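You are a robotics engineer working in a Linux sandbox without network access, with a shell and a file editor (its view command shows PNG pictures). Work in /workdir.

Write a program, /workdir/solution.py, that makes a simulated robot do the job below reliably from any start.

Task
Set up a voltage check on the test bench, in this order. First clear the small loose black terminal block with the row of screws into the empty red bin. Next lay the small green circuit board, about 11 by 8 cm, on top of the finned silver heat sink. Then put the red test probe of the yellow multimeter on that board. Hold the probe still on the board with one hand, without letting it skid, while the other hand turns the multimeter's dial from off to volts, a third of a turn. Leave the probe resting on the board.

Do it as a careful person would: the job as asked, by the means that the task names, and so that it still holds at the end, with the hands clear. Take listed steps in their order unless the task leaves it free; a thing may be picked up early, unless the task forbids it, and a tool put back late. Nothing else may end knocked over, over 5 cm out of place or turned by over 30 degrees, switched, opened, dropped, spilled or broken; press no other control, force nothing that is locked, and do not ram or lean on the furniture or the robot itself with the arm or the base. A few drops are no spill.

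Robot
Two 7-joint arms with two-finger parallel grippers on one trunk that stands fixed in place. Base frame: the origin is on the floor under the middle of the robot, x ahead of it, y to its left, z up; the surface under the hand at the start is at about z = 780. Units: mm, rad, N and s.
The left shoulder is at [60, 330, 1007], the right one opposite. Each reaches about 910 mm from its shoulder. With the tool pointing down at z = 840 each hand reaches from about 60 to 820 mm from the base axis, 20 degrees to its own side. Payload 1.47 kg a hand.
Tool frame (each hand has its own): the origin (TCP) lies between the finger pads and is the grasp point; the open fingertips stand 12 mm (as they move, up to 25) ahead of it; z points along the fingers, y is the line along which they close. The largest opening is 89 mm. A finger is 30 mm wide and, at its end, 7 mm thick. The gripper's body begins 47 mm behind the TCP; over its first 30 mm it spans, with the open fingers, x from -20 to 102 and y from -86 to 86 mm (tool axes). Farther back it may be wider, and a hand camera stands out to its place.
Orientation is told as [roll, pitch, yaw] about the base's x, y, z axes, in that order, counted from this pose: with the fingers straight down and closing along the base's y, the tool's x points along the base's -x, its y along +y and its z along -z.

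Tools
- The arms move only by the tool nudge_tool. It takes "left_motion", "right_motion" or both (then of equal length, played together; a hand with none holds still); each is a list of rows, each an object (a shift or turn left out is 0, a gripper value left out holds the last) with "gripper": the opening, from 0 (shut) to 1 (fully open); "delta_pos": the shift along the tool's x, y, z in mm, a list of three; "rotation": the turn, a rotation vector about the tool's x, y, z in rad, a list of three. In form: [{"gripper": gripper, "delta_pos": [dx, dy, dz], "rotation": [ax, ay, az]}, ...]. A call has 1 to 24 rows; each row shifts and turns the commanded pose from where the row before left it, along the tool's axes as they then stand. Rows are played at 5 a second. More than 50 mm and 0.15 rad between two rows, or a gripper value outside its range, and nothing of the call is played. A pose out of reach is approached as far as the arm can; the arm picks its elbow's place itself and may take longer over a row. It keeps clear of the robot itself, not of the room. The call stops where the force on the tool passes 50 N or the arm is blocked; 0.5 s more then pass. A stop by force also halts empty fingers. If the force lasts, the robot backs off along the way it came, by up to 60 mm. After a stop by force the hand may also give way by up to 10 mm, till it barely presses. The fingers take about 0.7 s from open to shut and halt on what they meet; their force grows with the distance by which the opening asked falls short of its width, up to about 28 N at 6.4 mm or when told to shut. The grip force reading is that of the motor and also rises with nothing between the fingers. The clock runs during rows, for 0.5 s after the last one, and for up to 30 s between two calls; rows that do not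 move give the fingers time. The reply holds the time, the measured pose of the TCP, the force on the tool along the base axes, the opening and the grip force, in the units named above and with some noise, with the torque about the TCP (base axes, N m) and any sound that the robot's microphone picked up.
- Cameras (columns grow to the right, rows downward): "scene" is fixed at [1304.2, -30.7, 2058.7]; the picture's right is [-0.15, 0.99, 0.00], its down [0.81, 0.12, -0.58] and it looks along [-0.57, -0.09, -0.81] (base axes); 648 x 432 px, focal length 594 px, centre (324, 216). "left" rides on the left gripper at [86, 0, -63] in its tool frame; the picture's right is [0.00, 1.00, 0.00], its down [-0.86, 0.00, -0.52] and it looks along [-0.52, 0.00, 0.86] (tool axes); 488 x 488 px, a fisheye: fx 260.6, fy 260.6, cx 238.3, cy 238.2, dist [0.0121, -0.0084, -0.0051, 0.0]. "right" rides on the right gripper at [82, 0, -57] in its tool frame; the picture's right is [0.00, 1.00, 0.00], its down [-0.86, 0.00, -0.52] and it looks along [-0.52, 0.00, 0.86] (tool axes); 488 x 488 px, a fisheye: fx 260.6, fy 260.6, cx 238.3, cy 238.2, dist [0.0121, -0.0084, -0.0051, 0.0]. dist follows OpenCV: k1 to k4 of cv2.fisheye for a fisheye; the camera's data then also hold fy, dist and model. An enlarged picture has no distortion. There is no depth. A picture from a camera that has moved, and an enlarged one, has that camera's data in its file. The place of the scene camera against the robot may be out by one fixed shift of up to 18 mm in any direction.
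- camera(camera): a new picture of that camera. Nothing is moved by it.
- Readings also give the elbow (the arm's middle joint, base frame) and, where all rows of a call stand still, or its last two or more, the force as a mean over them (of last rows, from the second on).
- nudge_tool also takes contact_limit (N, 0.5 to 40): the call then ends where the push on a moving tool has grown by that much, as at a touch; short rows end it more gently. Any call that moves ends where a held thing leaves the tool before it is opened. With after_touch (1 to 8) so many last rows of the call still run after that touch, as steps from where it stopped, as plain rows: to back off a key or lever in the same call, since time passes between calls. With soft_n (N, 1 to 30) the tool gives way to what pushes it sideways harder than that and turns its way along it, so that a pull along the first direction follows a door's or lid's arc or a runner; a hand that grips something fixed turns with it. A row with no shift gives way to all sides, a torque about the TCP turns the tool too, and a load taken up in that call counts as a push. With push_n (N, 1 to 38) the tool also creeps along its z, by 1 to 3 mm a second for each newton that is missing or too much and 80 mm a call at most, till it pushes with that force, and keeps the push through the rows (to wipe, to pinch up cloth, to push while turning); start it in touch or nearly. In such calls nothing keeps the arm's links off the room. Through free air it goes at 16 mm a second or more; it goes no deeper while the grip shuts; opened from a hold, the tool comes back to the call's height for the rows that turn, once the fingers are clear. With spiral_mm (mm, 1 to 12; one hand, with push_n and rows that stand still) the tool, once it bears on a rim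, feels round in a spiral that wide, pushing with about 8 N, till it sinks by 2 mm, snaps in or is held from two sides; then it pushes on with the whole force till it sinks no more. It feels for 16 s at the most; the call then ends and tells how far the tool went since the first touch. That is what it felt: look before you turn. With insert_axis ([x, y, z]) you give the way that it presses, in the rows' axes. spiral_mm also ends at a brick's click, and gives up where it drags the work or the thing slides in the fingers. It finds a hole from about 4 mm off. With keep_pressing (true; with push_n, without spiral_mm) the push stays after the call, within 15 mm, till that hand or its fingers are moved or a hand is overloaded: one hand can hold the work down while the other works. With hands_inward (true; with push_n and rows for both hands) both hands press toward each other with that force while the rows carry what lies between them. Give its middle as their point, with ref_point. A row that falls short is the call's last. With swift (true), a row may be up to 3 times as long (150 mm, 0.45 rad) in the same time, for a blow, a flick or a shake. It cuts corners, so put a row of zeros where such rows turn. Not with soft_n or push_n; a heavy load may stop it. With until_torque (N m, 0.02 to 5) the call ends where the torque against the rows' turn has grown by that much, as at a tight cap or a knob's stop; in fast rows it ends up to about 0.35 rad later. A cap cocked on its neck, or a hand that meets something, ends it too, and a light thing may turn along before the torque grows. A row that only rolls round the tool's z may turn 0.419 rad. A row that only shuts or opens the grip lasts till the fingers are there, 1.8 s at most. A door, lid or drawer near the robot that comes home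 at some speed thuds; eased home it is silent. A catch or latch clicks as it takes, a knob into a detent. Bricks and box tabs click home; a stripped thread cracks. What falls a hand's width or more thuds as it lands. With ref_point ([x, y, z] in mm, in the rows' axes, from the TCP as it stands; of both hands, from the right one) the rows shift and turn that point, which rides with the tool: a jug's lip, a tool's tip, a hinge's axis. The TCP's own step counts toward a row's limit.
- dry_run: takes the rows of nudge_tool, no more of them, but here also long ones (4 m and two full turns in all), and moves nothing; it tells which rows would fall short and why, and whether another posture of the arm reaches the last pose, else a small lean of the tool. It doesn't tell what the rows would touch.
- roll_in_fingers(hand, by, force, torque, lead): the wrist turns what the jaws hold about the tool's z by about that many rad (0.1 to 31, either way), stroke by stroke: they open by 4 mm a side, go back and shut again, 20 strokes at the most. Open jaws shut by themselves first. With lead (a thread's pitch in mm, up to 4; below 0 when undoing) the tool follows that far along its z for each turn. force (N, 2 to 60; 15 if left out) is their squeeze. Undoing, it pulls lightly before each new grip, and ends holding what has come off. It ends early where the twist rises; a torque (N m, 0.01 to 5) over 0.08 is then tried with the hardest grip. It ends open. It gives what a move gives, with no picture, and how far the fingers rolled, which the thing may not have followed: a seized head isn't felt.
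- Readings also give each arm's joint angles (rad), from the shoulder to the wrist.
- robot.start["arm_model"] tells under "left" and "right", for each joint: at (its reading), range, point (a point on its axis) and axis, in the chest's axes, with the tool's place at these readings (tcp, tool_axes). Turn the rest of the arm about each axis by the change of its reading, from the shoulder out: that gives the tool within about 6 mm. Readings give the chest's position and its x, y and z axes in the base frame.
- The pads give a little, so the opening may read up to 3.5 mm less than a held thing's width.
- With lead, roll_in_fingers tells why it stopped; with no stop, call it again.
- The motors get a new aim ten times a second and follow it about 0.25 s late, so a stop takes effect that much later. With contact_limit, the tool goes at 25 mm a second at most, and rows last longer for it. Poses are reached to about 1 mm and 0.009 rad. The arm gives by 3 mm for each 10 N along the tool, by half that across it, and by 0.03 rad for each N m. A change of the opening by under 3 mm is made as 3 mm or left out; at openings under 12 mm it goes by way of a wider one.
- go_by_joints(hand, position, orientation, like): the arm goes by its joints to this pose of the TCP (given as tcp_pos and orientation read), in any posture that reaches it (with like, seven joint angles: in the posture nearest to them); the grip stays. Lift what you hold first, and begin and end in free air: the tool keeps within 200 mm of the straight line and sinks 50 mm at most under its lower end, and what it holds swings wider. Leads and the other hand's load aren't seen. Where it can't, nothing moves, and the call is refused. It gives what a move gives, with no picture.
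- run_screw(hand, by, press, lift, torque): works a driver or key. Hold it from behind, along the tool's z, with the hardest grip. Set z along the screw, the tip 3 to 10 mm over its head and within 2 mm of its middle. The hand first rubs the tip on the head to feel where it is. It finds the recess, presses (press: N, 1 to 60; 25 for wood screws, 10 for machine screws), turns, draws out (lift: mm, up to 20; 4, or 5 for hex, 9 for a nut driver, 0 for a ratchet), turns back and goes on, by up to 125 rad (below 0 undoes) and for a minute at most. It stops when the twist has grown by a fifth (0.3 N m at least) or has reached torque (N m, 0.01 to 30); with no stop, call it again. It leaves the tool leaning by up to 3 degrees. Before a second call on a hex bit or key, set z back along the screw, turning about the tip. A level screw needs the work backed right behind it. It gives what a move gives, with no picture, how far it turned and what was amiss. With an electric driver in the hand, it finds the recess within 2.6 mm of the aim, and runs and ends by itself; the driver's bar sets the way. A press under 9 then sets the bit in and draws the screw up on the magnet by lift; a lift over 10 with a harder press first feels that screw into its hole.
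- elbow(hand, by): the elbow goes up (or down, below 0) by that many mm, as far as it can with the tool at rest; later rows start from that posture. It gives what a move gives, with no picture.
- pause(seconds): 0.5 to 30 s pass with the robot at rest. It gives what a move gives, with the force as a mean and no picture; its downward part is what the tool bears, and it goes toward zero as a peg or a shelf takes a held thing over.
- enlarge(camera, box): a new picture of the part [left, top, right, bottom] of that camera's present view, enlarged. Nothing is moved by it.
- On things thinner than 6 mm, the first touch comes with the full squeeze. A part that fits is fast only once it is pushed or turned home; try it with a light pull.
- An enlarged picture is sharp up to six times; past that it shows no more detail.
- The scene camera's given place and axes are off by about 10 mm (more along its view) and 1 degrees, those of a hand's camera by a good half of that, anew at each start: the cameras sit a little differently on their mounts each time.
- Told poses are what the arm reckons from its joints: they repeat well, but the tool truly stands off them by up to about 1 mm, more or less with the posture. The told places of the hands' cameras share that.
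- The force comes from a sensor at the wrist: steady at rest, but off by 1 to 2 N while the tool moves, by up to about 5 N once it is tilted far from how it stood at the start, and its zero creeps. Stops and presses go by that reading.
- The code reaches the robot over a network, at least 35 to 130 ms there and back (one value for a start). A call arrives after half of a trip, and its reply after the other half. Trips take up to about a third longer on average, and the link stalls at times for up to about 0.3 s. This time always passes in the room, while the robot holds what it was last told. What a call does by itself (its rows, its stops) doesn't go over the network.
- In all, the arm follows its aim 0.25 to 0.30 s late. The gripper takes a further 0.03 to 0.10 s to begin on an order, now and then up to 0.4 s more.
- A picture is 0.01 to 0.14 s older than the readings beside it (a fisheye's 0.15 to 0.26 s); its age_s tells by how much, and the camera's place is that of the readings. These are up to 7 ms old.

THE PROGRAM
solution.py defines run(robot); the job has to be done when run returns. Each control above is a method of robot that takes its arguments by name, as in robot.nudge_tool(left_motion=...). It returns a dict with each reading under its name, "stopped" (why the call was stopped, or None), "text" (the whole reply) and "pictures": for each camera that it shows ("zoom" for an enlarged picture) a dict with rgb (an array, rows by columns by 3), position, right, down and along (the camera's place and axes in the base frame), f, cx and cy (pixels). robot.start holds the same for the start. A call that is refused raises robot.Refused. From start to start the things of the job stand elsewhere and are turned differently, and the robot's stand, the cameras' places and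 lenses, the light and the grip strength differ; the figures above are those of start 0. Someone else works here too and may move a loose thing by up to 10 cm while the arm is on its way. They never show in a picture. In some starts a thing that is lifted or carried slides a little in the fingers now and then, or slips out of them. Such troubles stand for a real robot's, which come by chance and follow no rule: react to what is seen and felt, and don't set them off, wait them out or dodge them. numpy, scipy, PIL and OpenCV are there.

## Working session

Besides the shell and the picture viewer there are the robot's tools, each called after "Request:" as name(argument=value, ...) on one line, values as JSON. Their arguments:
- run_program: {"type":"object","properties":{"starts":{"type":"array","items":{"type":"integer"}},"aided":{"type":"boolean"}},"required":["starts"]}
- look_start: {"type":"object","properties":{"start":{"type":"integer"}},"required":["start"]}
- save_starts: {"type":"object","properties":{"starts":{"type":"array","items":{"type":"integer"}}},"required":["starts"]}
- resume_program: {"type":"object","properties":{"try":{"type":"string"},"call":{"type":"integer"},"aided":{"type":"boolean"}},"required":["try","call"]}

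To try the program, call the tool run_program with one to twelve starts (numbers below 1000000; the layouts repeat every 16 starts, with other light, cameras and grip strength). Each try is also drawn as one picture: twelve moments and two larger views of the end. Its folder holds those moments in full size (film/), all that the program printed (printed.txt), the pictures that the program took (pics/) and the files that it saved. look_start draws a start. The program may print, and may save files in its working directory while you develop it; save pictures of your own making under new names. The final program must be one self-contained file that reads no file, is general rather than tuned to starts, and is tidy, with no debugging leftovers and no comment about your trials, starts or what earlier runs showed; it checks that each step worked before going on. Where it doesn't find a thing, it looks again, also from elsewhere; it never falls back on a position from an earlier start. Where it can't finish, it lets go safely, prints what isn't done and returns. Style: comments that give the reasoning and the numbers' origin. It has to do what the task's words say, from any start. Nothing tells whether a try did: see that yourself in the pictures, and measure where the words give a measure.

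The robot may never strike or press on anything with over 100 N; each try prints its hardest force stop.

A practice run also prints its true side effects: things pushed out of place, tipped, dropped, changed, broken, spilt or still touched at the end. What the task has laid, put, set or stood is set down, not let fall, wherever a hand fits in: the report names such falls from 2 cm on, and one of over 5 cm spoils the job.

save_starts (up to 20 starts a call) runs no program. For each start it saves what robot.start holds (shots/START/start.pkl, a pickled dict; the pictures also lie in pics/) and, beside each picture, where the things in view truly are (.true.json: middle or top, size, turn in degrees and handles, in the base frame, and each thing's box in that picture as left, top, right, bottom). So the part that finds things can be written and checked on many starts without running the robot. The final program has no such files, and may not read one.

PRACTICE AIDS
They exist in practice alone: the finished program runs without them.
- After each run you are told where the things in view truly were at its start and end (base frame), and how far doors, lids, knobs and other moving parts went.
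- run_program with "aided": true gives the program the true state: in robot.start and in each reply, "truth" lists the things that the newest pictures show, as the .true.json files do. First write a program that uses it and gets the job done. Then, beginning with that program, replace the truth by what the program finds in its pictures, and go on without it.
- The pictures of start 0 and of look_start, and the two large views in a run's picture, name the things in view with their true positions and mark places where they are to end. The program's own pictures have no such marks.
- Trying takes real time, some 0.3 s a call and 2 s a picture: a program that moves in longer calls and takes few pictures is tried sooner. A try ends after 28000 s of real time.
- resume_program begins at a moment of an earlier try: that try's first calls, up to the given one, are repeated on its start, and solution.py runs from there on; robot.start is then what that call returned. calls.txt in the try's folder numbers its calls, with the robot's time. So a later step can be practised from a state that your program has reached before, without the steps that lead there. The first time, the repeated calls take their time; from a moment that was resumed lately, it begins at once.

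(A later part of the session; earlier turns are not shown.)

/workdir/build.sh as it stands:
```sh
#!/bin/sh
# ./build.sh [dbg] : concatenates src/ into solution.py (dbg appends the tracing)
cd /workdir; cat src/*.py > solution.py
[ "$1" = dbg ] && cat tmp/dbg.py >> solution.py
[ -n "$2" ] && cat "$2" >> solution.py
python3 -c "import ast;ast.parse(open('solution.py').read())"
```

```bash
cd /workdir && cat src/h_job.py; cat tmp/dbg.py tmp/lg.sh tmp/ed.py
```

```text
# ----------------------------------------------------------------------------- the job

ATTEMPTS = 8  # for each step
HOVER = 100.0  # a look from this far above a grip shows the thing whole, with 100 mm around it

# Between them, these poses (x, y, z, yaw, lean) show all that the hands reach, from all sides.
SURVEY = {"left": [(430, 150, 1040, 10, 15), (520, 40, 1020, 70, 15), (660, 130, 1020, 165, 25), (520, 280, 1020, 260, 15)],
          "right": [(420, -480, 1040, -35, 15), (430, -170, 1040, 0, 15), (560, -200, 1020, -90, 15), (700, -340, 1020, -180, 25)]}
RESTS_ON = {BLOCK: (BOARD, SINK), BOARD: (SINK,), PROBE: (BOARD, SINK), BIN: (), SINK: (), METER: ()}
DIAL = Kind("dial", (39, 39, 24))  # stands on the meter's face
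PRESS = 4.0  # N on the held probe: many times its lead's pull, and gentle on the board


def pointer_angle(view, meter):
    """Degrees from V, anticlockwise, of the white line on the dial; None if it doesn't show.
    The line runs from 3 to 15 mm off the dial's axis. Its own slant is the surer measure."""
    flat = Grid((-18, -18), (18, 18), 0.25)
    top = meter.world(flat.at(METER.size[2] + DIAL.size[2]) + (DIAL_OFFSET, 0, 0))
    light = cv2.GaussianBlur(view.sample(view.rgb.min(-1).astype(np.float32), top), (0, 0), 1.5)
    # Sheen on the knob is broad; the line is what an opening by 5 mm takes away.
    line = (light - ndimage.grey_opening(light, 21)) * (np.linalg.norm(flat.xy, axis=-1) < 17)
    blobs, count = ndimage.label(line > 0.5 * line.max())
    if not count:
        return None
    points = flat.xy[blobs == 1 + np.argmax(ndimage.sum(line, blobs, range(1, count + 1)))]
    spreads, axes = np.linalg.eigh(np.cov(points.T))
    outward = axes[:, 1] @ points.mean(0)
    if not (2.2 < np.sqrt(spreads[1]) < 5 and spreads[1] > 5 * spreads[0] and abs(outward) > 4):
        return None
    x, y = axes[:, 1] * np.sign(outward)
    return float(np.degrees(np.arctan2(y, x)))


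class Job:
    """The steps of the job, and what is known of the bench as they go."""

    def __init__(self, robot):
        self.robot = robot
        self.left, self.right = Arm(robot, "left"), Arm(robot, "right")
        self.things = {}
        self.clutter = None
        self.failed = []  # plans whose grip didn't take
        self.dropped = set()  # kinds that left the hand without being set down
        self.at_volts = False

    # ---- looking

    def survey(self, aside):
        """Pictures of the whole bench from both hands, taken `aside` mm from the usual poses."""
        views = []
        for arm in (self.left, self.right):
            self.other(arm).park()
            arm.park()
            own = []
            for x, y, z, yaw, lean in SURVEY[arm.hand]:
                arm.go(Pose(np.array([x, y + aside, z], float), yaw, lean), opening=FULL_OPENING)
                own.append(arm.look())
            if not arm.calibrated:
                arm.calibrated = calibrate(own, Grid((300, -750), (950, 480), 1.25))
            views += own
        return views

    def get_bearings(self):
        """Calibrates the cameras, finds the job's things and maps what else is in the way."""
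        views = [arm.view(self.robot.start["pictures"][arm.hand]) for arm in (self.left, self.right)]
        for arm in (self.left, self.right):
            arm.unfold()
        for aside in (0, 50, -50):
            latest = self.survey(aside)
            views += latest
            missing = [kind.name for kind in RESTS_ON if kind not in self.things and not self.spot(kind, latest, AREA)]
            missing += [f"{arm.hand} hand's fingers" for arm in (self.left, self.right) if not arm.calibrated]
            if not missing:
                break
        else:
            raise Setback("can't see the " + ", ".join(missing))
        self.clutter = Clutter(views)
        for view in views:
            self.clutter.carve(view, self.things.values())

    def ground(self, kind, place):
        """The height at which a thing of this kind would come to rest at that place."""
        return max([BENCH] + [thing.top for base, thing in self.things.items()
                              if base in RESTS_ON[kind] and thing.covers(place, 0)])

    def spot(self, kind, views, grid):
        """Seeks a thing in the pictures, on the bench and on all that it may lie on; notes it if found."""
        known = [self.things[kind].foot[2]] if kind in self.things else []
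        levels = {BENCH, *known, *(self.things[base].top for base in RESTS_ON[kind] if base in self.things and known)}
        found = [thing for level in levels for thing in search(kind, views, grid, level)
                 if thing.match > kind.least and level in (self.ground(kind, thing.foot), *known)]
        if found:
            self.things[kind] = max(found, key=lambda thing: thing.match)
        return bool(found)

    def find(self, kind, arm):
        """Finds a thing anew: from where the hand is, then from higher up, then all over the bench."""
        last = self.things[kind].foot
        nearby = Grid(last[:2] - 140, last[:2] + 140, 2.5)  # someone may have moved it by 100 mm
        for twist in (None, arm.twist(arm.pose), 180, 90):
            if twist is not None:
                self.travel(arm, arm.overlooking(last, twist))
            view = arm.look()
            if self.spot(kind, [view], nearby):
                self.clutter.carve(view, self.lying())
                if kind is PROBE:
                    self.things[kind] = replace(self.things[kind], lead=lead_near(self.things[kind], view, self.things[BIN]))
                return self.things[kind]
        if not arm.grip and not self.other(arm).grip and self.spot(kind, self.survey(25), AREA):
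            return self.things[kind]
        raise Setback(f"can't find the {kind.name}")

    def confirm(self, kind, arm):
        """Whether a thing still is where it was, as far as the hand leaves it in sight; refines its place."""
        old = self.things[kind]
        new = refine(old, [arm.look()])
        same = (new.seen > 0.25 and new.match > kind.least * new.seen
                and np.linalg.norm(new.foot - old.foot) < 8 and abs(new.heading - old.heading) < 8)
        if same and new.seen > 0.6:
            self.things[kind] = new
        return same

    def lying(self, but=None):
        """The known things that aren't in a hand."""
        held = [arm.grip.kind for arm in (self.left, self.right) if arm.grip]
        return [thing for kind, thing in self.things.items() if kind is not but and kind not in held]

    def relief(self, but=None):
        return self.clutter.relief(self.lying(but))

    # ---- moving

    def other(self, arm):
        return self.right if arm is self.left else self.left

    def travel(self, arm, goal, opening=None):
        """Goes straight, but rises over what is in the way. A load stays low, so that it wouldn't
        fall far. It ends above the goal if anything is within 6 mm there: that part has to be felt."""
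        relief, start = self.relief(), arm.pose
        step, headroom = (25, 12) if arm.grip else (45, 35)
        goal = goal.moved(max(0, relief.depths(arm.shape(goal, round(opening or arm.opening)))[2]) * UP)
        way = [start] + arm.between(start, goal, step)
        widest = round(max(arm.opening, opening or 0))
        needed = [pose.place[2] + max(0, relief.depths(arm.shape(pose, widest))[-1] + headroom) for pose in way]
        needed = ndimage.maximum_filter1d(needed, 3)  # a row early and late, as the arm cuts corners
        heights = np.minimum(np.maximum.accumulate(needed), np.maximum.accumulate(needed[::-1])[::-1])
        arm.go(*(pose.at_height(z) for pose, z in zip(way, heights)), goal, opening=opening, step=step)

    def close_on(self, arm, grip, thing):
        """Lowers the open hand around a thing, feeling for anything in the way, and shuts it."""
        pose = grip.taking(thing)
        arm.go(pose.at_height(arm.pose.place[2]))
        arm.feel(pose, 4)
        if arm.pose.place[2] > pose.place[2] + 3:
            raise Setback(f"the hand met something on its way down to the {thing.kind.name}")
        arm.set_fingers(0)
        if not grip.holds(arm.opening):
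            arm.set_fingers(grip.opening)
            raise Setback(f"the fingers missed the {thing.kind.name}")
        arm.grip = grip

    def take(self, arm, grip):
        """Grips a thing, after a last look from just above it."""
        kind = grip.kind
        self.travel(arm, grip.taking(self.things[kind]).moved((kind.size[2] + 25) * UP), grip.opening)
        if not self.confirm(kind, arm):
            raise Setback(f"the {kind.name} was moved")
        self.close_on(arm, grip, self.things[kind])

    def lift(self, arm):
        """Takes the load off its ground, and draws it out sideways if something overhangs it."""
        arm.go(arm.pose.moved(8 * UP), step=4)
        relief, start = self.relief(), arm.pose

        def cost(shift):
            end = start.moved(shift)
            brushing = max(relief.crowding(pose.hand(round(arm.opening))) for pose in arm.between(start, end, 10))
            return relief.crowding(outline(arm.grip.load(end)) + 20 * UP) + brushing + np.linalg.norm(shift) / 40

        if relief.depths(outline(arm.grip.load(start)) + 20 * UP)[1] > 0:
            shift = min([0 * UP] + [way * direction(heading) for way in range(20, 121, 20) for heading in range(0, 360, 20)], key=cost)
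            if arm.feel(start.moved(shift), 5):
                raise Setback(f"the {arm.grip.kind.name} is caught")

    def set_down(self, arm, goal):
        """Lowers the load onto its place till it is felt to bear, and only then lets go."""
        pose = arm.grip.pose(goal)
        self.travel(arm, pose.moved(25 * UP))
        touched = arm.feel(pose.moved(-8 * UP), 2)
        if not arm.grip.holds(arm.opening):
            raise Setback(f"the {goal.kind.name} slipped out")
        if not touched or arm.pose.place[2] > pose.place[2] + 15:
            raise Setback(f"the {goal.kind.name} doesn't come to rest at the height it should")
        self.dropped.discard(goal.kind)
        self.let_go(arm)

    def let_go(self, arm):
        """Opens the hand, notes where its load should now lie, and rises to look at it."""
        grip, arm.grip = arm.grip, None
        thing = grip.load(arm.pose)
        self.things[grip.kind] = replace(thing, foot=np.array([*thing.foot[:2], self.ground(grip.kind, thing.foot)]))
        arm.set_fingers(grip.release)
        arm.go(arm.pose.moved(30 * UP), step=10)
        arm.go(arm.pose.at_height(max(arm.pose.place[2], grip.pose(self.things[grip.kind]).place[2] + HOVER)))

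    def recover(self, arm):
        """After a setback: puts a load down on free bench, and gets the hand clear."""
        if arm.grip and arm.grip.holds(arm.opening):
            try:
                relief = self.relief()
                spots = [(price + np.linalg.norm(goal.foot - arm.pose.place) / 200, goal)
                         for price, goal in on_bench(self.things, arm.grip.kind, self.clutter.front_edge)]
                self.set_down(arm, rank_goals(arm, arm.grip, arm.pose, roomiest(spots, relief), relief)[0].goal)
            except Setback:
                if arm.grip and arm.grip.holds(arm.opening):
                    arm.feel(arm.pose.at_height(BENCH), 4)
        if arm.grip:
            self.dropped.add(arm.grip.kind)
            self.let_go(arm)
        elif arm.pose.place[2] < BENCH + 130:
            arm.go(arm.pose.at_height(BENCH + 130))

    # ---- putting one thing on another

    def first_workable(self, plans, thing):
        """The first of these plans that the robot itself finds within reach, or None."""
        for plan in plans:
            start, end = plan.grip.taking(thing), plan.grip.pose(plan.goal)
            self.other(plan.arm).park()
            if plan.arm.can_reach(start.moved(90 * UP), start, start.moved(90 * UP), end.moved(90 * UP), end):
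                return plan
        return None

    def plan_move(self, kind, goals, arms):
        """Plans a move, and tells whether it is direct. Where no one grip suits both ends,
        it plans a stop on free bench instead."""
        thing, relief = self.things[kind], self.relief(but=kind)
        failed = [plan for plan in self.failed if plan.grip.kind is kind]
        plan = self.first_workable(best_plans(arms, thing, goals(self.things), relief, failed), thing)
        if not plan or plan.cost > 5:
            stops = best_plans(arms, thing, on_bench(self.things, kind, self.clutter.front_edge), relief, failed)
            stop = self.first_workable([stop for stop in stops if not plan or stop.cost < plan.cost - 2], thing)
            if stop:
                return stop, False
        if not plan:
            raise Setback(f"no hand reaches the {kind.name}")
        return plan, True

    def aim(self, arm, base, goals, goal):
        """Stops short of the goal, where the load doesn't hide its base, and checks that the base hasn't moved."""
        for _ in range(3):
            pose, old = arm.grip.pose(goal), self.things[base]
            self.travel(arm, pose.moved(80 * direction(pose.yaw) + (old.top + 30 - goal.foot[2]) * UP))
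            if not self.confirm(base, arm):
                self.find(base, arm)
            new = self.things[base]
            if new.foot[2] != old.foot[2]:
                break
            if np.linalg.norm(new.foot - old.foot) < 20 and abs(wrap(new.heading - old.heading, base.period)) < 10:
                return replace(goal, foot=goal.foot + new.foot - old.foot)
            relief = self.relief()
            plan = rank_goals(arm, arm.grip, arm.pose, roomiest(goals(self.things), relief), relief)[0]
            if plan.cost > 6:
                break
            goal = plan.goal
        raise Setback(f"the {base.name} was moved to where this grip can't follow")

    def move(self, kind, base, goals, arms):
        """Moves a thing onto or into its base, and looks where it has come to lie."""
        # The plan from afar tells from where to look; the plan after that look is the one to follow.
        plan, direct = self.plan_move(kind, goals, arms)
        for _ in range(3):
            arm, old = plan.arm, self.things[kind]
            self.travel(arm, plan.grip.taking(old).moved(HOVER * UP), plan.grip.opening)
            moved = np.linalg.norm(self.find(kind, arm).foot - old.foot) > 15
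            plan, direct = self.plan_move(kind, goals, arms if moved else [arm])
            if not moved:
                break
        arm = plan.arm
        # What fell into its place is set down anew, where the hand has room for that.
        if self.in_place(kind) and (kind not in self.dropped or plan.cost > 4):
            self.dropped.discard(kind)
            return
        self.failed.append(plan)
        self.take(arm, plan.grip)
        self.failed.pop()
        self.lift(arm)
        self.set_down(arm, self.aim(arm, base, goals, plan.goal) if direct else plan.goal)
        self.find(kind, arm)

    def in_place(self, kind):
        """Whether a thing was last seen, and not just supposed, where the job wants it."""
        thing, sink, board = self.things[kind], self.things[SINK], self.things[BOARD]
        if kind is BLOCK:
            there = self.things[BIN].covers(outline(thing), 0).all()
        elif kind is BOARD:
            there = thing.foot[2] == sink.top and np.linalg.norm((thing.foot - sink.foot)[:2]) < 15
        else:
            there = thing.foot[2] == board.top and board.covers(thing.foot, -18)
        return there and thing.match > 0

    # ---- the voltage check

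    def hold_probe(self):
        """The right hand grips the probe as it lies on the board, clear of its lead."""
        arm = self.right
        self.left.park()

        def best_grip():
            probe, relief = self.things[PROBE], self.relief(but=PROBE)
            return min((grip for grip in grips(PROBE) if not grip.lean and not grip.skew),
                       key=lambda grip: (grip.price + grip.tangle(probe) + hand_cost(arm, grip.pose(probe), grip.opening, relief)
                                         + abs(arm.yaw_change(arm.pose, grip.pose(probe))) / 250))

        grip = best_grip()
        self.travel(arm, grip.pose(self.things[PROBE]).moved(HOVER * UP), grip.opening)
        self.find(PROBE, arm)
        if not self.in_place(PROBE):
            raise Setback("the probe has left the board")
        self.take(arm, best_grip())

    def probe_is_held(self):
        """Whether the right hand still has the probe, at the height of the board."""
        arm = self.right
        arm.reply = self.robot.pause(seconds=0.5)
        return arm.grip.holds(arm.opening) and abs(arm.grip.load(arm.pose).foot[2] - self.things[BOARD].top) < 4

    def read_dial(self):
        """Looks at the meter from above; returns its dial as a thing that points the way its white line does."""
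        arm = self.left
        for twist in (200, 160, 240, 120):
            old = self.things[METER]
            above = Pose(old.world((DIAL_OFFSET, 0, METER.size[2] + DIAL.size[2] + HOVER)), 0)
            self.travel(arm, replace(above, yaw=arm.bearing(above) + twist), Grip(DIAL, 0).opening)
            meter = self.find(METER, arm)
            foot = meter.world((DIAL_OFFSET, 0, METER.size[2]))
            angle = pointer_angle(arm.look_closely(foot + DIAL.size[2] * UP), meter)
            if angle is not None and np.linalg.norm(meter.foot - old.foot) < 30:
                return Thing(DIAL, foot, meter.heading + angle), angle
        raise Setback("can't read the dial")

    def turn_dial(self):
        """Turns the dial till its line is seen to point at V. The meter is loose and may turn along a little."""
        arm = self.left
        for _ in range(4):
            dial, angle = self.read_dial()
            if abs(angle) < 5:
                return
            relief = self.relief()
            turned = replace(dial, heading=dial.heading - angle)
            # The knob is round, so any grip will do whose whole turn is clear and within the wrist's range.
            def cost(grip):
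                start, end = grip.pose(dial), grip.pose(turned)
                if abs(arm.yaw_change(start, end) + angle) > 1:
                    return np.inf
                return (max(hand_cost(arm, pose, grip.opening, relief) for pose in [start] + arm.between(start, end, 99, 20))
                        + abs(arm.yaw_change(arm.pose, start)) / 250)
            grip = min((Grip(DIAL, turn) for turn in range(0, 360, 15)), key=cost)
            self.travel(arm, grip.pose(dial).moved((DIAL.size[2] + 25) * UP), grip.opening)
            if not self.confirm(METER, arm):
                continue
            if not self.probe_is_held():
                raise Setback("the probe isn't held any more")
            self.close_on(arm, grip, replace(dial, foot=self.things[METER].world((DIAL_OFFSET, 0, METER.size[2]))))
            arm.grip = None
            try:
                arm.go(replace(arm.pose, yaw=arm.pose.yaw - angle))
            finally:
                arm.set_fingers(grip.opening)
        raise Setback("the dial doesn't settle at V")

    def switch_to_volts(self):
        """Presses the probe onto the board with the right hand for as long as the left one is at the dial."""
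        arm = self.right
        self.hold_probe()
        resting = arm.pose
        try:
            if arm.play([STILL] * 10, push_n=PRESS, keep_pressing=True) or not self.probe_is_held():
                raise Setback("the probe doesn't bear on the board")
            self.turn_dial()
            self.at_volts = True
        finally:
            # The press goes first, or the opening fingers would land on the board and drag it.
            # The arm's aim lies deeper than its reading by its give, 0.3 mm for each newton.
            arm.play(arm.rows([resting.moved(0.3 * PRESS * UP)], 1) + [STILL])
            self.let_go(arm)
        self.find(PROBE, arm)

    # ---- the whole

    def to_do(self):
        """The steps that aren't done, in their order, each with the way to do it."""
        def settled(kind):
            return self.clutter and self.in_place(kind) and kind not in self.dropped

        steps = [("put the terminal block into the bin", settled(BLOCK), lambda: self.move(BLOCK, BIN, in_bin, [self.right])),
                 ("lay the board on the heat sink", settled(BOARD), lambda: self.move(BOARD, SINK, on_sink, [self.right])),
                 ("leave the red probe on the board", settled(PROBE),
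                  lambda: self.move(PROBE, BOARD, on_board, [self.right, self.left])),
                 ("turn the dial to volts while the probe is held", self.at_volts, self.switch_to_volts)]
        return [(name, step) for name, done, step in steps if not done]

    def work(self):
        """Always tries the first step that isn't done, so what has come undone is done again."""
        self.get_bearings()
        tries = Counter()
        while self.to_do():
            name, step = self.to_do()[0]
            tries[name] += 1
            if tries[name] > ATTEMPTS:
                raise Setback(f"{ATTEMPTS} tries didn't {name}")
            try:
                step()
            except (Setback, self.robot.Refused) as setback:
                print("Setback:", setback)
                for arm in (self.left, self.right):
                    self.recover(arm)


def run(robot):
    job = Job(robot)
    try:
        job.work()
    except (Setback, robot.Refused) as reason:
        print("Stopped:", reason)
    finally:
        for arm in (job.left, job.right):
            try:
                job.recover(arm)
                arm.park()
            except (Setback, robot.Refused) as reason:
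                print(f"The {arm.hand} hand isn't home: {reason}")
    print("Not done: " + "; ".join(name for name, _ in job.to_do()) if job.to_do() else "Done.")


# ---- development only
import time as _time, json as _json, traceback as _tb
_run = run
_LOG = []
def _fmt(v):
    if isinstance(v, Thing): return f"{v.kind.name.split()[-1]}({v.foot[0]:.0f},{v.foot[1]:.0f},{v.foot[2]:.0f},{wrap(v.heading):.0f} m{v.match:.2f} s{v.seen:.2f})"
    if isinstance(v, Pose): return f"({v.place[0]:.0f},{v.place[1]:.0f},{v.place[2]:.1f},{wrap(v.yaw):.0f},{v.lean:.0f})"
    if isinstance(v, Grip): return f"G(t{v.turn} l{v.lean} s{v.shift} k{v.skew} o{v.opening:.0f})"
    if isinstance(v, Plan): return f"P({v.cost:.1f} {v.arm.hand} {_fmt(v.grip)} {_fmt(v.goal)})"
    if isinstance(v, Arm): return v.hand
    if isinstance(v, Kind): return v.name.split()[-1]
    if isinstance(v, (tuple, list)): return "[" + " ".join(_fmt(x) for x in v[:4]) + "]"
    if isinstance(v, (float, np.floating)): return f"{v:.1f}"
    if isinstance(v, (bool, np.bool_, int, str)) or v is None: return str(v)
    return "."
_STATE = dict(n=0, t=0, pics=0)
def _log(s): _LOG.append(f"{_STATE['t']:6.1f} #{_STATE['n']} {s}")
def _trace(cls, name, extra=None):
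    f = getattr(cls, name, None)
    if f is None: return
    def g(self, *a, **k):
        try: r = f(self, *a, **k)
        except Exception as e:
            _log(f"{name} {_fmt(a)} !! {e}"); raise
        _log(f"{name} {_fmt(a)} -> {_fmt(r)} {extra(self, a) if extra else ''}")
        return r
    setattr(cls, name, g)
for _n in ("plan_move", "find", "aim", "lift", "read_dial", "probe_is_held", "draw_out"): _trace(Job, _n)
_trace(Arm, "unfold", lambda s, a: s.hand)
_trace(Job, "confirm", lambda s, a: _fmt(_STATE.get("refined")))
_trace(Job, "get_bearings", lambda s, a: " ".join(_fmt(t) for t in s.things.values()))
for _n in ("feel", "set_fingers"): _trace(Arm, _n, lambda s, a: f"{s.hand} at {_fmt(s.pose)} o{s.opening:.1f} F{s.read('ft_force')} j3={s.read('joint angles')[2]:.1f}")
_refine = refine
def refine(*a, **k):
    _STATE["refined"] = r = _refine(*a, **k); return r
class _Spy:
    def __init__(self, robot): self._r = robot
    def __getattr__(self, n):
        f = getattr(self._r, n)
        if n in ("start", "Refused"): return f
        def g(**k):
            _STATE["n"] += 1
            r = f(**k); _STATE["t"] = r.get("t", _STATE["t"]) or _STATE["t"]
            if n in ("camera", "enlarge"): _STATE["pics"] += 1; _STATE["truth"] = r.get("truth"); _log(f"picture {_STATE['pics']} {n} {k.get('camera')}")
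            if r.get("stopped") and "changed by as much" not in r["stopped"]: _log("STOP " + r["stopped"])
            if n == "dry_run" and "fall short" in r["text"]: _log("DRY " + r["text"][:200])
            for line in r["text"].splitlines():
                if "sound" in line.lower() or "heard" in line.lower(): _log("SOUND " + line[:150])
            return r
        return g
def run(robot):
    try: _run(_Spy(robot))
    except Exception: print(_tb.format_exc()[-900:])
    finally:
        open("log.txt", "w").write("\n".join(_LOG) + "\n"); print(f"t={_STATE['t']:.0f} calls={_STATE['n']} pics={_STATE['pics']}")
import pickle as _pk
_DUMP = []
def _plain(t): return (t.kind.name, t.foot, t.heading, t.match, t.seen, t.lead)
def _dumping(name):
    f = getattr(Job, name)
    def g(self, kind, *a, **k):
        try: return f(self, kind, *a, **k)
        finally:
            d = dict(call=name, n=_STATE["n"], kind=kind.name, things=[_plain(t) for t in self.things.values()])
            if name == "plan_move":
                if kind is PROBE: d["heights"] = (self.relief(but=kind).grown[..., 0] - BENCH).astype(np.uint8); d["edge"] = self.clutter.front_edge
            else:
                v = a[0].last_view
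                d["view"] = dict(pic=dict(rgb=v.rgb, position=v.told_place, right=v.told_axes[:, 0], down=v.told_axes[:, 1], along=v.told_axes[:, 2], f=v.focal[0], fy=v.focal[1], cx=v.centre[0], cy=v.centre[1], dist=v.dist, model="fisheye"), mount=v.mount.copy(), tcp=v.tcp, R=v.tool_axes, opening=v.opening, load=v.load and _plain(v.load))
                d["truth"] = _STATE.get("truth")
            _DUMP.append(d)
    setattr(Job, name, g)
for _n in ("plan_move", "find", "confirm"): _dumping(_n)
_run2 = run
def run(robot):
    try: _run2(robot)
    finally: _pk.dump(_DUMP, open("dump.pkl", "wb"))
#!/bin/sh
# lg.sh RUN_DIR FROM_PATTERN [TO_PATTERN]
grep -v picture runs/$1/log.txt | sed -e 's/ m0.00 s0.00//g; s/ \. / /g; s/-> None //; s/ j3=.*//' | cut -c1-${W:-150} | sed -n "/$2/,/${3:-zzzzzz}/p"
def sub(path, old, new):
    path='/workdir/src/'+[f for f in __import__('os').listdir('/workdir/src') if f.startswith(path)][0]
    s=open(path).read(); assert s.count(old)==1, (path, old[:60], s.count(old)); open(path,'w').write(s.replace(old,new))
def swap(path, start, end, new):
    path='/workdir/src/'+[f for f in __import__('os').listdir('/workdir/src') if f.startswith(path)][0]
    s=open(path).read(); a=s.index(start); b=s.index(end,a) if end else len(s); open(path,'w').write(s[:a]+new+s[b:])
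```

```bash
cd /workdir && cat tmp/p2.py tmp/load.py; ls runs | tail -30
```

```text
from load import *
L_,R_=Arm(FR,'left'),Arm(FR,'right')
def draw(rel,p,t):
    h=rel.grown[...,0]-BENCH
    im=cv2.resize(cv2.applyColorMap(np.clip(np.sqrt(h/163)*255,0,255).astype(np.uint8),cv2.COLORMAP_TURBO),None,fx=6,fy=6,interpolation=cv2.INTER_NEAREST)
    px=lambda q: ((AREA.cell(q)+.5)*6).astype(int)
    for q in outline(t): cv2.circle(im,tuple(px(q)[::-1].tolist()),1,(0,0,255),-1)
    H=p.grip.taking(t).hand(p.grip.opening); cells=AREA.cell(H).round().astype(int); dep=rel.grown[cells[:,0],cells[:,1],0]-H[:,2]
    for q,e in zip(H,dep):
        if q[2]<BENCH+66: cv2.circle(im,tuple(px(q)[::-1].tolist()),1,(255,255,255),-1)
    for q in H[dep>0]: cv2.circle(im,tuple(px(q)[::-1].tolist()),3,(255,0,255),-1)
    r,c=px(t.foot); im=cv2.copyMakeBorder(im,300,300,300,300,cv2.BORDER_CONSTANT); return im[r:r+600,c:c+600]
ims=[]
for arg in sys.argv[1:]:
    run,k=arg.split(':'); d=[d for d in dump(run) if 'heights' in d][int(k)]
    th=d['things']; t=th[PROBE]; rel=Relief(d['heights'].astype(np.float32)); t0=time.time()
    P=best_plans([R_,L_],t,on_board(th),rel,[]); print(arg,f'{time.time()-t0:.1f}s',t.foot.round(),round(t.heading))
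    for p in P[:6:2]:
        g=p.grip; a=p.arm
        print(f'  {p.cost:.1f} {a.hand[0]} t{g.turn} l{g.lean} s{g.shift} k{g.skew} o{g.opening:.0f} price{g.price:.1f} tangle{g.tangle(t):.1f} c{hand_cost(a,g.taking(t),g.opening,rel):.1f}/{hand_cost(a,g.pose(p.goal),g.opening,rel):.1f} d{a.yaw_change(g.taking(t),g.pose(p.goal)):.0f} to {p.goal.heading:.0f}', rel.depths(g.taking(t).hand(g.opening)).round())
    ims.append(draw(rel,P[0],t))
cv2.imwrite('m.png',np.hstack(ims))
import pickle,glob,sys,time,numpy as np,cv2,os
G={}
exec('\n'.join(open(f).read() for f in sorted(glob.glob('/workdir/src/*.py'))),G); globals().update({k:v for k,v in G.items() if not k.startswith('__')})
def load(s,cal=True):
    D=pickle.load(open(f'/workdir/data/{s}.pkl','rb')); M={'left':np.zeros(6),'right':np.zeros(6)}
    if cal: M=pickle.load(open('/workdir/data/mounts.pk','rb'))[s]
    T={}
    for d in D:
        d['v']=View(d['pic'],M[d['hand']],d['tcp'],d['R'],d['opening'])
        for t in d['truth'] or []:
            n=t['name']
            if n=='test probe' and t['yaw']==-85: n='black probe'
            T[n]=t
    return D,M,T
def views(D,tag,hand=None): return [d['v'] for d in D if d['tag']==tag and hand in (None,d['hand'])]
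KN={'terminal block':(BLOCK,0,0),'red reject bin':(BIN,270,0),'control board':(BOARD,0,0),'heat sink':(SINK,90,0),'test probe':(PROBE,0,-13),'multimeter':(METER,90,0)}
def truth(T,n):
    k,turn,off=KN[n]; t=T[n]; c=t.get('centre',t.get('top')); h=t['yaw']+turn
    return Thing(k,np.array([c[0],c[1],780.])+off*direction(h),h)
def err(a,t):
    d=t.local(a.foot); return np.array([d[0],d[1],wrap(a.heading-t.heading,t.kind.period)])
KINDS={k.name:k for k in G.values() if isinstance(k,Kind)}
def unplain(p): return Thing(KINDS[p[0]],*p[1:])
def dump(run):
    L=pickle.load(open(f'/workdir/runs/{run}/dump.pkl','rb'))
    for d in L:
        d['things']={KINDS[p[0]]:unplain(p) for p in d['things']}; d['kind']=KINDS[d['kind']]
        if 'view' in d:
            v=d['view']; d['v']=View(v['pic'],v['mount'],v['tcp'],v['R'],v['opening'],v['load'] and unplain(v['load']))
        T={}
        for t in d.get('truth') or []:
            n=t['name']
            if n=='test probe' and t['yaw']==-85: n='black probe'
            T[n]=t
        d['T']=T
    return L
class FR:
    start={}
008_start17
008_start18
008_start20
008_start21
008_start22
008_start23
009_start24
009_start25
009_start26
009_start27
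009_start28
009_start29
009_start30
010_start36
010_start47
011_start48
011_start49
011_start51
011_start55
011_start57
011_start60
012_start51
013_start48
013_start51
013_start55
013_start56
014_start59
014_start61
014_start64
014_start72
```

```bash
cd /workdir && ./build.sh dbg && echo ok
```

```text
ok
```

Request:
run_program(starts=[80,34,37,38,42,46], aided=true)

```text
start 80: the program ran to its end; ended at 230 s after 127 calls; force stops 0; side effects: none; picture: runs/015_start80/film.png
truly, at the start (base frame, mm): terminal block middle [778.0, -232.0, 792.0], turned 146.0 degrees; red reject bin top [507.0, -589.0, 784.0], turned 97.0 degrees; control board middle [620.0, -260.0, 790.0], turned 0.0 degrees; heat sink middle [504.0, -211.0, 798.0], turned -2.0 degrees; test probe middle [408.0, -184.0, 787.0], turned 103.0 degrees; multimeter dial middle [463.0, 220.0, 833.0], turned to 0.0 degrees (shut 0.0, open 240.0); load bank handwheel middle [540.0, 83.0, 828.0], turned to 0.0 degrees (shut 0.0, open 180.0); multimeter middle [478.0, 224.0, 800.0], turned -78.0 degrees; test probe middle [514.0, -76.0, 787.0], turned -85.0 degrees; bench breaker lever middle [650.0, 246.0, 877.0], turned to 60.0 degrees (shut 0.0, open 60.0); probe lead middle [367.0, 119.0, 693.0]; probe lead middle [357.0, 8.0, 666.0]
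truly, at the end (base frame, mm): terminal block middle [505.0, -587.0, 796.0], turned 97.0 degrees; red reject bin top [505.0, -588.0, 784.0], turned 97.0 degrees; control board middle [504.0, -211.0, 826.0], turned 89.0 degrees; heat sink middle [504.0, -211.0, 798.0], turned -2.0 degrees; test probe middle [506.0, -217.0, 843.0], turned -55.0 degrees; multimeter dial middle [461.0, 217.0, 833.0], turned to 118.7 degrees (shut 0.0, open 240.0); parts bin middle [505.0, -588.0, 817.0], turned 97.0 degrees; bench breaker lever middle [650.0, 246.0, 877.0], turned to 60.0 degrees (shut 0.0, open 60.0); multimeter middle [476.0, 220.0, 800.0], turned -79.0 degrees; load bank handwheel middle [540.0, 83.0, 828.0], turned to 0.0 degrees (shut 0.0, open 180.0); bit case middle [680.0, 505.0, 794.0], turned -85.0 degrees; probe lead middle [367.0, 117.0, 692.0]
truly, parts that move: multimeter dial turns from 0 (shut) to 240 (open) degrees: 0 at the start, 0 to 118.8 on the way, 118.7 at the end; load bank handwheel turns from 0 (shut) to 180 (open) degrees: 0 at the start, 0 to 0 on the way, 0 at the end; bench breaker lever turns from 0 (shut) to 60 (open) degrees: 60 at the start, 60 to 60 on the way, 60 at the end; meter box range dial turns from 0 (shut) to 240 (open) degrees: 0 at the start, 0 to 0 on the way, 0 at the end; meter box power switch turns from 0 (shut) to 60 (open) degrees: 60 at the start, 60 to 60 on the way, 60 at the end
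Setback: something slipped from the right hand
Done.
t=230 calls=127 pics=32

start 34: the program ran to its end; ended at 188 s after 106 calls; force stops 0; side effects: none; picture: runs/015_start34/film.png
truly, at the start (base frame, mm): terminal block middle [782.0, -147.0, 792.0], turned 169.0 degrees; red reject bin top [529.0, -381.0, 784.0], turned 90.0 degrees; control board middle [670.0, -160.0, 790.0], turned 0.0 degrees; heat sink middle [550.0, -97.0, 798.0], turned 0.0 degrees; test probe middle [451.0, -150.0, 787.0], turned -123.0 degrees; multimeter dial middle [513.0, 320.0, 833.0], turned to 0.0 degrees (shut 0.0, open 240.0); load bank handwheel middle [590.0, 183.0, 828.0], turned to 0.0 degrees (shut 0.0, open 180.0); test probe middle [564.0, 24.0, 787.0], turned -85.0 degrees; multimeter middle [528.0, 324.0, 800.0], turned -78.0 degrees; probe lead middle [417.0, 219.0, 693.0]
truly, at the end (base frame, mm): terminal block middle [531.0, -387.0, 796.0], turned 90.0 degrees; red reject bin top [529.0, -381.0, 784.0], turned 90.0 degrees; control board middle [551.0, -96.0, 826.0], turned -90.0 degrees; heat sink middle [550.0, -97.0, 798.0], turned 0.0 degrees; test probe middle [550.0, -99.0, 843.0], turned -53.0 degrees; multimeter dial middle [511.0, 318.0, 833.0], turned to 118.5 degrees (shut 0.0, open 240.0); multimeter middle [525.0, 320.0, 800.0], turned -79.0 degrees; parts bin middle [529.0, -381.0, 817.0], turned 90.0 degrees; bench breaker lever middle [700.0, 346.0, 877.0], turned to 60.0 degrees (shut 0.0, open 60.0); load bank handwheel middle [590.0, 183.0, 828.0], turned to 0.0 degrees (shut 0.0, open 180.0); probe lead middle [417.0, 217.0, 692.0]; test probe middle [564.0, 24.0, 787.0], turned -85.0 degrees
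truly, parts that move: multimeter dial turns from 0 (shut) to 240 (open) degrees: 0 at the start, 0 to 118.8 on the way, 118.5 at the end; load bank handwheel turns from 0 (shut) to 180 (open) degrees: 0 at the start, 0 to 0 on the way, 0 at the end; bench breaker lever turns from 0 (shut) to 60 (open) degrees: 60 at the start, 60 to 60 on the way, 60 at the end; meter box power switch turns from 0 (shut) to 60 (open) degrees: 60 at the start, 60 to 60 on the way, 60 at the end
Done.
t=188 calls=106 pics=28

start 37: the program ran to its end; ended at 207 s after 116 calls; force stops 0; side effects: none; picture: runs/015_start37/film.png
truly, at the start (base frame, mm): terminal block middle [725.0, -166.0, 792.0], turned 49.0 degrees; red reject bin top [454.0, -438.0, 784.0], turned 127.0 degrees; control board middle [620.0, -210.0, 790.0], turned 0.0 degrees; heat sink middle [485.0, -189.0, 798.0], turned 36.0 degrees; test probe middle [390.0, 13.0, 787.0], turned -117.0 degrees; multimeter dial middle [463.0, 271.0, 833.0], turned to 0.0 degrees (shut 0.0, open 240.0); load bank handwheel middle [540.0, 133.0, 828.0], turned to 0.0 degrees (shut 0.0, open 180.0); multimeter middle [478.0, 274.0, 800.0], turned -78.0 degrees; test probe middle [514.0, -26.0, 787.0], turned -85.0 degrees; bench breaker lever middle [650.0, 296.0, 877.0], turned to 60.0 degrees (shut 0.0, open 60.0)
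truly, at the end (base frame, mm): terminal block middle [453.0, -436.0, 796.0], turned 37.0 degrees; red reject bin top [454.0, -438.0, 784.0], turned 127.0 degrees; control board middle [487.0, -192.0, 826.0], turned -54.0 degrees; heat sink middle [485.0, -189.0, 798.0], turned 36.0 degrees; test probe middle [488.0, -197.0, 843.0], turned -62.0 degrees; multimeter dial middle [462.0, 269.0, 833.0], turned to 118.2 degrees (shut 0.0, open 240.0); parts bin middle [454.0, -438.0, 817.0], turned 127.0 degrees; multimeter middle [476.0, 272.0, 800.0], turned -79.0 degrees; load bank handwheel middle [540.0, 133.0, 828.0], turned to 0.0 degrees (shut 0.0, open 180.0); probe lead middle [367.0, 167.0, 692.0]
truly, parts that move: multimeter dial turns from 0 (shut) to 240 (open) degrees: 0 at the start, 0 to 118.5 on the way, 118.2 at the end; load bank handwheel turns from 0 (shut) to 180 (open) degrees: 0 at the start, 0 to 0 on the way, 0 at the end; bench breaker lever turns from 0 (shut) to 60 (open) degrees: 60 at the start, 60 to 60 on the way, 60 at the end; meter box range dial turns from 0 (shut) to 240 (open) degrees: 0 at the start, 0 to 0 on the way, 0 at the end
Setback: the terminal block was moved
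Done.
t=207 calls=116 pics=31

start 38: the program ran to its end; ended at 198 s after 105 calls; force stops 0; side effects: none; picture: runs/015_start38/film.png
truly, at the start (base frame, mm): terminal block middle [768.0, -433.0, 792.0], turned -123.0 degrees; red reject bin top [502.0, -472.0, 784.0], turned 133.0 degrees; control board middle [741.0, -173.0, 790.0], turned -178.0 degrees; heat sink middle [500.0, -147.0, 798.0], turned 0.0 degrees; test probe middle [394.0, -5.0, 787.0], turned -179.0 degrees; multimeter dial middle [463.0, 271.0, 833.0], turned to 0.0 degrees (shut 0.0, open 240.0); load bank handwheel middle [540.0, 133.0, 828.0], turned to 0.0 degrees (shut 0.0, open 180.0); multimeter middle [478.0, 274.0, 800.0], turned -78.0 degrees; test probe middle [514.0, -26.0, 787.0], turned -85.0 degrees; bench breaker lever middle [650.0, 296.0, 877.0], turned to 60.0 degrees (shut 0.0, open 60.0); probe lead middle [367.0, 169.0, 693.0]; scope probe middle [618.0, -105.0, 787.0], turned -82.0 degrees; parts bin middle [502.0, -472.0, 817.0], turned 133.0 degrees; probe lead middle [356.0, 150.0, 644.0]
truly, at the end (base frame, mm): terminal block middle [506.0, -474.0, 796.0], turned -137.0 degrees; red reject bin top [502.0, -472.0, 784.0], turned 133.0 degrees; control board middle [501.0, -151.0, 826.0], turned -90.0 degrees; heat sink middle [500.0, -147.0, 798.0], turned 0.0 degrees; test probe middle [503.0, -152.0, 843.0], turned -55.0 degrees; multimeter dial middle [462.0, 269.0, 833.0], turned to 119.1 degrees (shut 0.0, open 240.0); parts bin middle [502.0, -472.0, 817.0], turned 133.0 degrees; bench breaker lever middle [650.0, 296.0, 877.0], turned to 60.0 degrees (shut 0.0, open 60.0); multimeter middle [476.0, 272.0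, 800.0], turned -79.0 degrees; load bank handwheel middle [540.0, 133.0, 828.0], turned to 0.0 degrees (shut 0.0, open 180.0); bit case middle [680.0, 555.0, 794.0], turned -85.0 degrees; probe lead middle [369.0, 167.0, 692.0]
truly, parts that move: multimeter dial turns from 0 (shut) to 240 (open) degrees: 0 at the start, 0 to 119.3 on the way, 119.1 at the end; load bank handwheel turns from 0 (shut) to 180 (open) degrees: 0 at the start, 0 to 0 on the way, 0 at the end; bench breaker lever turns from 0 (shut) to 60 (open) degrees: 60 at the start, 60 to 60 on the way, 60 at the end; meter box power switch turns from 0 (shut) to 60 (open) degrees: 60 at the start, 60 to 60 on the way, 60 at the end; meter box range dial turns from 0 (shut) to 240 (open) degrees: 0 at the start, 0 to 0 on the way, 0 at the end
Done.
t=198 calls=105 pics=28

start 42: the program ran to its end; ended at 301 s after 182 calls; force stops 0; side effects: none; picture: runs/015_start42/film.png
truly, at the start (base frame, mm): terminal block middle [784.0, -172.0, 792.0], turned -7.0 degrees; red reject bin top [552.0, -396.0, 784.0], turned -85.0 degrees; control board middle [620.0, -210.0, 790.0], turned 0.0 degrees; heat sink middle [499.0, -165.0, 798.0], turned -176.0 degrees; test probe middle [402.0, -184.0, 787.0], turned -49.0 degrees; multimeter dial middle [463.0, 270.0, 833.0], turned to 0.0 degrees (shut 0.0, open 240.0); load bank handwheel middle [540.0, 133.0, 828.0], turned to 0.0 degrees (shut 0.0, open 180.0); multimeter middle [478.0, 274.0, 800.0], turned -78.0 degrees; test probe middle [514.0, -26.0, 787.0], turned -85.0 degrees; bench breaker lever middle [650.0, 296.0, 877.0], turned to 60.0 degrees (shut 0.0, open 60.0)
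truly, at the end (base frame, mm): terminal block middle [551.0, -392.0, 796.0], turned -85.0 degrees; red reject bin top [552.0, -396.0, 784.0], turned -85.0 degrees; control board middle [500.0, -168.0, 826.0], turned -87.0 degrees; heat sink middle [499.0, -165.0, 798.0], turned -176.0 degrees; test probe middle [496.0, -175.0, 843.0], turned -46.0 degrees; multimeter dial middle [461.0, 271.0, 833.0], turned to 118.4 degrees (shut 0.0, open 240.0); multimeter middle [476.0, 273.0, 800.0], turned -79.0 degrees; parts bin middle [552.0, -396.0, 817.0], turned -85.0 degrees; load bank handwheel middle [540.0, 133.0, 828.0], turned to 0.0 degrees (shut 0.0, open 180.0); probe lead middle [368.0, 166.0, 692.0]
truly, parts that move: multimeter dial turns from 0 (shut) to 240 (open) degrees: 0 at the start, 0 to 118.6 on the way, 118.4 at the end; load bank handwheel turns from 0 (shut) to 180 (open) degrees: 0 at the start, 0 to 0 on the way, 0 at the end; bench breaker lever turns from 0 (shut) to 60 (open) degrees: 60 at the start, 60 to 60 on the way, 60 at the end
Setback: something slipped from the right hand
Setback: something slipped from the right hand
Setback: the hand met something on its way down to the circuit board
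Setback: the hand met something on its way down to the circuit board
Setback: the hand met something on its way down to the circuit board
Setback: the hand met something on its way down to the circuit board
Done.
t=301 calls=182 pics=42

start 46: the program ran to its end; ended at 199 s after 109 calls; force stops 0; side effects: none; picture: runs/015_start46/film.png
truly, at the start (base frame, mm): terminal block middle [487.0, -185.0, 792.0], turned 70.0 degrees; red reject bin top [479.0, -384.0, 784.0], turned 150.0 degrees; control board middle [632.0, -175.0, 790.0], turned 0.0 degrees; heat sink middle [392.0, -144.0, 798.0], turned 8.0 degrees; test probe middle [379.0, 17.0, 787.0], turned -121.0 degrees; multimeter dial middle [463.0, 320.0, 833.0], turned to 0.0 degrees (shut 0.0, open 240.0); parts bin middle [479.0, -384.0, 817.0], turned 150.0 degrees; load bank handwheel middle [540.0, 183.0, 828.0], turned to 0.0 degrees (shut 0.0, open 180.0); test probe middle [514.0, 24.0, 787.0], turned -85.0 degrees; multimeter middle [478.0, 324.0, 800.0], turned -78.0 degrees
truly, at the end (base frame, mm): terminal block middle [484.0, -385.0, 796.0], turned 120.0 degrees; red reject bin top [479.0, -384.0, 784.0], turned 150.0 degrees; control board middle [392.0, -142.0, 826.0], turned -82.0 degrees; heat sink middle [392.0, -144.0, 798.0], turned 8.0 degrees; test probe middle [393.0, -147.0, 843.0], turned -75.0 degrees; multimeter dial middle [462.0, 320.0, 833.0], turned to 119.5 degrees (shut 0.0, open 240.0); multimeter middle [477.0, 323.0, 800.0], turned -79.0 degrees; bench breaker lever middle [650.0, 346.0, 877.0], turned to 60.0 degrees (shut 0.0, open 60.0); parts bin middle [479.0, -384.0, 817.0], turned 150.0 degrees; load bank handwheel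 middle [540.0, 183.0, 828.0], turned to 0.0 degrees (shut 0.0, open 180.0); probe lead middle [367.0, 218.0, 692.0]; test probe middle [514.0, 24.0, 787.0], turned -85.0 degrees; bit case middle [680.0, 605.0, 794.0], turned -85.0 degrees
truly, parts that move: multimeter dial turns from 0 (shut) to 240 (open) degrees: 0 at the start, 0 to 119.6 on the way, 119.5 at the end; load bank handwheel turns from 0 (shut) to 180 (open) degrees: 0 at the start, 0 to 0 on the way, 0 at the end; bench breaker lever turns from 0 (shut) to 60 (open) degrees: 60 at the start, 60 to 60 on the way, 60 at the end; meter box power switch turns from 0 (shut) to 60 (open) degrees: 60 at the start, 60 to 60 on the way, 60 at the end; meter box range dial turns from 0 (shut) to 240 (open) degrees: 0 at the start, 0 to 0 on the way, 0 at the end
Done.
t=199 calls=109 pics=28
```

```bash
cd /workdir && tmp/lg.sh 015_start42 'plan_move .board' 'plan_move .probe' | head -80; echo; tmp/lg.sh 015_start80 'plan_move .probe' 'read_dial'
```

```text
 102.9 #57 plan_move [board [right]] -> [P(1.6 right G(t180 l0 s0 k0 o89) board(499,-164,816,-86)) True] 
 107.3 #59 find [board right] -> board(619,-210,780,-1 m0.73 s1.00) 
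 107.3 #60 plan_move [board [right]] -> [P(1.6 right G(t180 l0 s0 k0 o89) board(499,-164,816,-86)) True] 
 110.0 #62 confirm [board right] -> True board(620,-211,780,-1 m0.80 s1.00)
 114.2 #64 feel [(620,-211,801.1,179,0) 4] -> False right at (620,-211,801.6,180,0) o88.8 F[-0.3 -0.3  0. ]
 115.6 #65 set_fingers [0] right at (620,-211,802.0,180,0) o74.8 F[-0.3 -0.4 -0.1]
 116.8 #66 lift [right] 
 119.9 #67 STOP stopped in row 12 (right hand): the held thing left the tool; the commanded pose is now the measured one
 119.9 #67 aim [right sink board(499,-164,816,-86)] !! something slipped from the right hand
 121.7 #68 set_fingers [88.8] right at (511,-101,864.4,105,0) o88.8 F[-0.2 -0.2 -0.1]
 124.1 #71 plan_move [board [right]] -> [P(1.8 right G(t0 l0 s-34 k0 o89) board(499,-164,816,-86)) True] 
 130.9 #74 find [board right] -> board(574,-110,780,-82 m0.69 s1.00) 
 130.9 #75 plan_move [board [right]] -> [P(2.4 right G(t0 l0 s-43 k0 o89) board(499,-164,816,-86)) True] 
 133.6 #77 find [board right] -> board(575,-110,780,-82 m0.81 s1.00) 
 133.6 #78 plan_move [board [right]] -> [P(2.4 right G(t0 l0 s-43 k0 o89) board(499,-164,816,-86)) True] 
 136.4 #80 confirm [board right] -> True board(574,-109,780,-82 m0.68 s1.00)
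 140.9 #82 feel [(568,-67,801.1,-82,0) 4] -> True right at (569,-67,805.0,-81,-0) o88.8 F[ 0.  -0.5  1.1]
 142.3 #84 plan_move [board [right]] -> [P(2.4 right G(t180 l0 s43 k0 o89) board(499,-164,816,-86)) True] 
 149.1 #87 find [board right] -> board(574,-110,780,-82 m0.96 s1.00) 
 149.1 #88 plan_move [board [right]] -> [P(2.4 right G(t180 l0 s43 k0 o89) board(499,-164,816,-86)) True] 
 151.8 #90 confirm [board right] -> True board(574,-110,780,-82 m0.92 s1.00)
 156.2 #92 feel [(569,-67,801.1,98,0) 4] -> True right at (569,-67,805.4,98,0) o88.8 F[-1.1 -0.4  1.7]
 157.7 #94 plan_move [board [right]] -> [P(2.5 right G(t0 l0 s-34 k0 o89) board(499,-164,816,-86)) True] 
 164.8 #97 find [board right] -> board(575,-110,780,-82 m0.85 s1.00) 
 164.8 #98 plan_move [board [right]] -> [P(2.5 right G(t0 l0 s-34 k0 o89) board(499,-164,816,-86)) True] 
 167.5 #100 confirm [board right] -> True board(575,-110,780,-82 m0.71 s1.00)
 172.0 #102 feel [(570,-77,801.1,-82,0) 4] -> True right at (570,-76,805.4,-81,0) o88.8 F[-0.6 -0.5  1.4]
 173.4 #104 plan_move [board [right]] -> [P(2.5 right G(t180 l0 s34 k0 o89) board(499,-164,816,-86)) True] 
 180.2 #107 find [board right] -> board(575,-110,780,-82 m0.96 s1.00) 
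 180.2 #108 plan_move [board [right]] -> [P(2.5 right G(t180 l0 s34 k0 o89) board(499,-164,816,-86)) True] 
 182.9 #110 confirm [board right] -> True board(574,-110,780,-82 m0.91 s1.00)
 187.3 #112 feel [(570,-77,801.1,98,0) 4] -> True right at (571,-76,805.8,98,-0) o88.8 F[-0.9 -0.1  1.7]
 188.7 #114 plan_move [board [right]] -> [P(2.9 right G(t0 l10 s-48 k0 o89) board(499,-164,816,-86)) True] 
 195.5 #117 find [board right] -> board(574,-110,780,-82 m0.86 s1.00) 
 195.5 #118 plan_move [board [right]] -> [P(2.9 right G(t0 l10 s-48 k0 o89) board(499,-164,816,-86)) True] 
 198.3 #120 confirm [board right] -> True board(574,-110,780,-82 m0.75 s1.00)
 202.5 #122 feel [(568,-64,803.4,-82,10) 4] -> False right at (567,-64,803.2,-81,10) o88.8 F[-0.5 -0.1  0.2]
 203.9 #123 set_fingers [0] right at (569,-63,807.7,-82,10) o75.2 F[ 0.  -0.4  7.2]
 206.3 #125 lift [right] 
 209.7 #127 confirm [sink right] -> True sink(499,-165,780,93 m0.64 s0.71)
 209.7 #127 aim [right sink board(499,-164,816,-86)] -> board(499,-165,816,-86) 
 215.6 #129 feel [(496,-120,831.4,-86,10) 2] -> True right at (497,-120,843.8,-86,10) o75.2 F[-0.1 -0.3 -0.1]
 217.0 #130 set_fingers [88.8] right at (497,-120,843.8,-86,10) o88.8 F[ 0.  -0.3 -0.2]
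 219.7 #133 find [board right] -> board(498,-167,816,-87 m0.84 s1.00) 
 219.7 #134 plan_move [probe [right left]] -> [P(0.3 right G(t0 l0 s0 k0 o36) probe(494,-161,836,-57)) True] 

 143.4 #78 plan_move [probe [right left]] -> [P(2.1 right G(t180 l-10 s-12 k0 o36) probe(500,-206,836,-56)) True] 
 146.9 #80 find [probe right] -> probe(411,-199,780,102 m0.72 s1.00) 
 146.9 #81 plan_move [probe [right]] -> [P(4.5 right G(t180 l0 s-48 k0 o26) probe(500,-206,836,-56)) True] 
 150.1 #83 confirm [probe right] -> True probe(411,-197,780,103 m0.66 s1.00)
 153.9 #85 feel [(400,-150,807.8,-77,0) 4] -> False right at (401,-150,808.5,-78,0) o25.9 F[ 0.6 -0.1  0.3]
 155.3 #86 set_fingers [0] right at (400,-150,808.5,-78,0) o13.2 F[ 0.6  0.5 -0.2]
 156.5 #87 lift [right] 
 162.0 #89 confirm [board right] -> True board(503,-212,816,88 m0.78 s0.89)
 162.0 #89 aim [right board probe(500,-206,836,-56)] -> probe(500,-207,836,-56) 
 167.8 #91 feel [(527,-246,855.8,124,0) 2] -> True right at (527,-246,864.1,124,-0) o13.2 F[0.  0.1 0.3]
 169.2 #92 set_fingers [26] right at (527,-246,864.1,124,-0) o25.9 F[0.  0.1 0. ]
 171.9 #95 find [probe right] -> probe(498,-207,836,-55 m0.69 s1.00) 
 174.6 #97 find [probe right] -> probe(497,-205,836,-54 m0.82 s1.00) 
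 177.2 #99 confirm [probe right] -> True probe(498,-206,836,-55 m0.70 s1.00)
 181.0 #101 feel [(498,-206,863.8,125,0) 4] -> False right at (498,-206,864.4,125,0) o36.0 F[0.2 0.1 0. ]
 182.4 #102 set_fingers [0] right at (498,-206,864.6,125,0) o12.8 F[0.  0.  0.4]
 186.1 #104 probe_is_held [] -> True 
 191.0 #106 find [multimeter left] -> multimeter(477,223,780,13 m0.62 s1.00) 
 191.0 #107 read_dial [] -> [dial(463,219,822,132) 119.7] 
```

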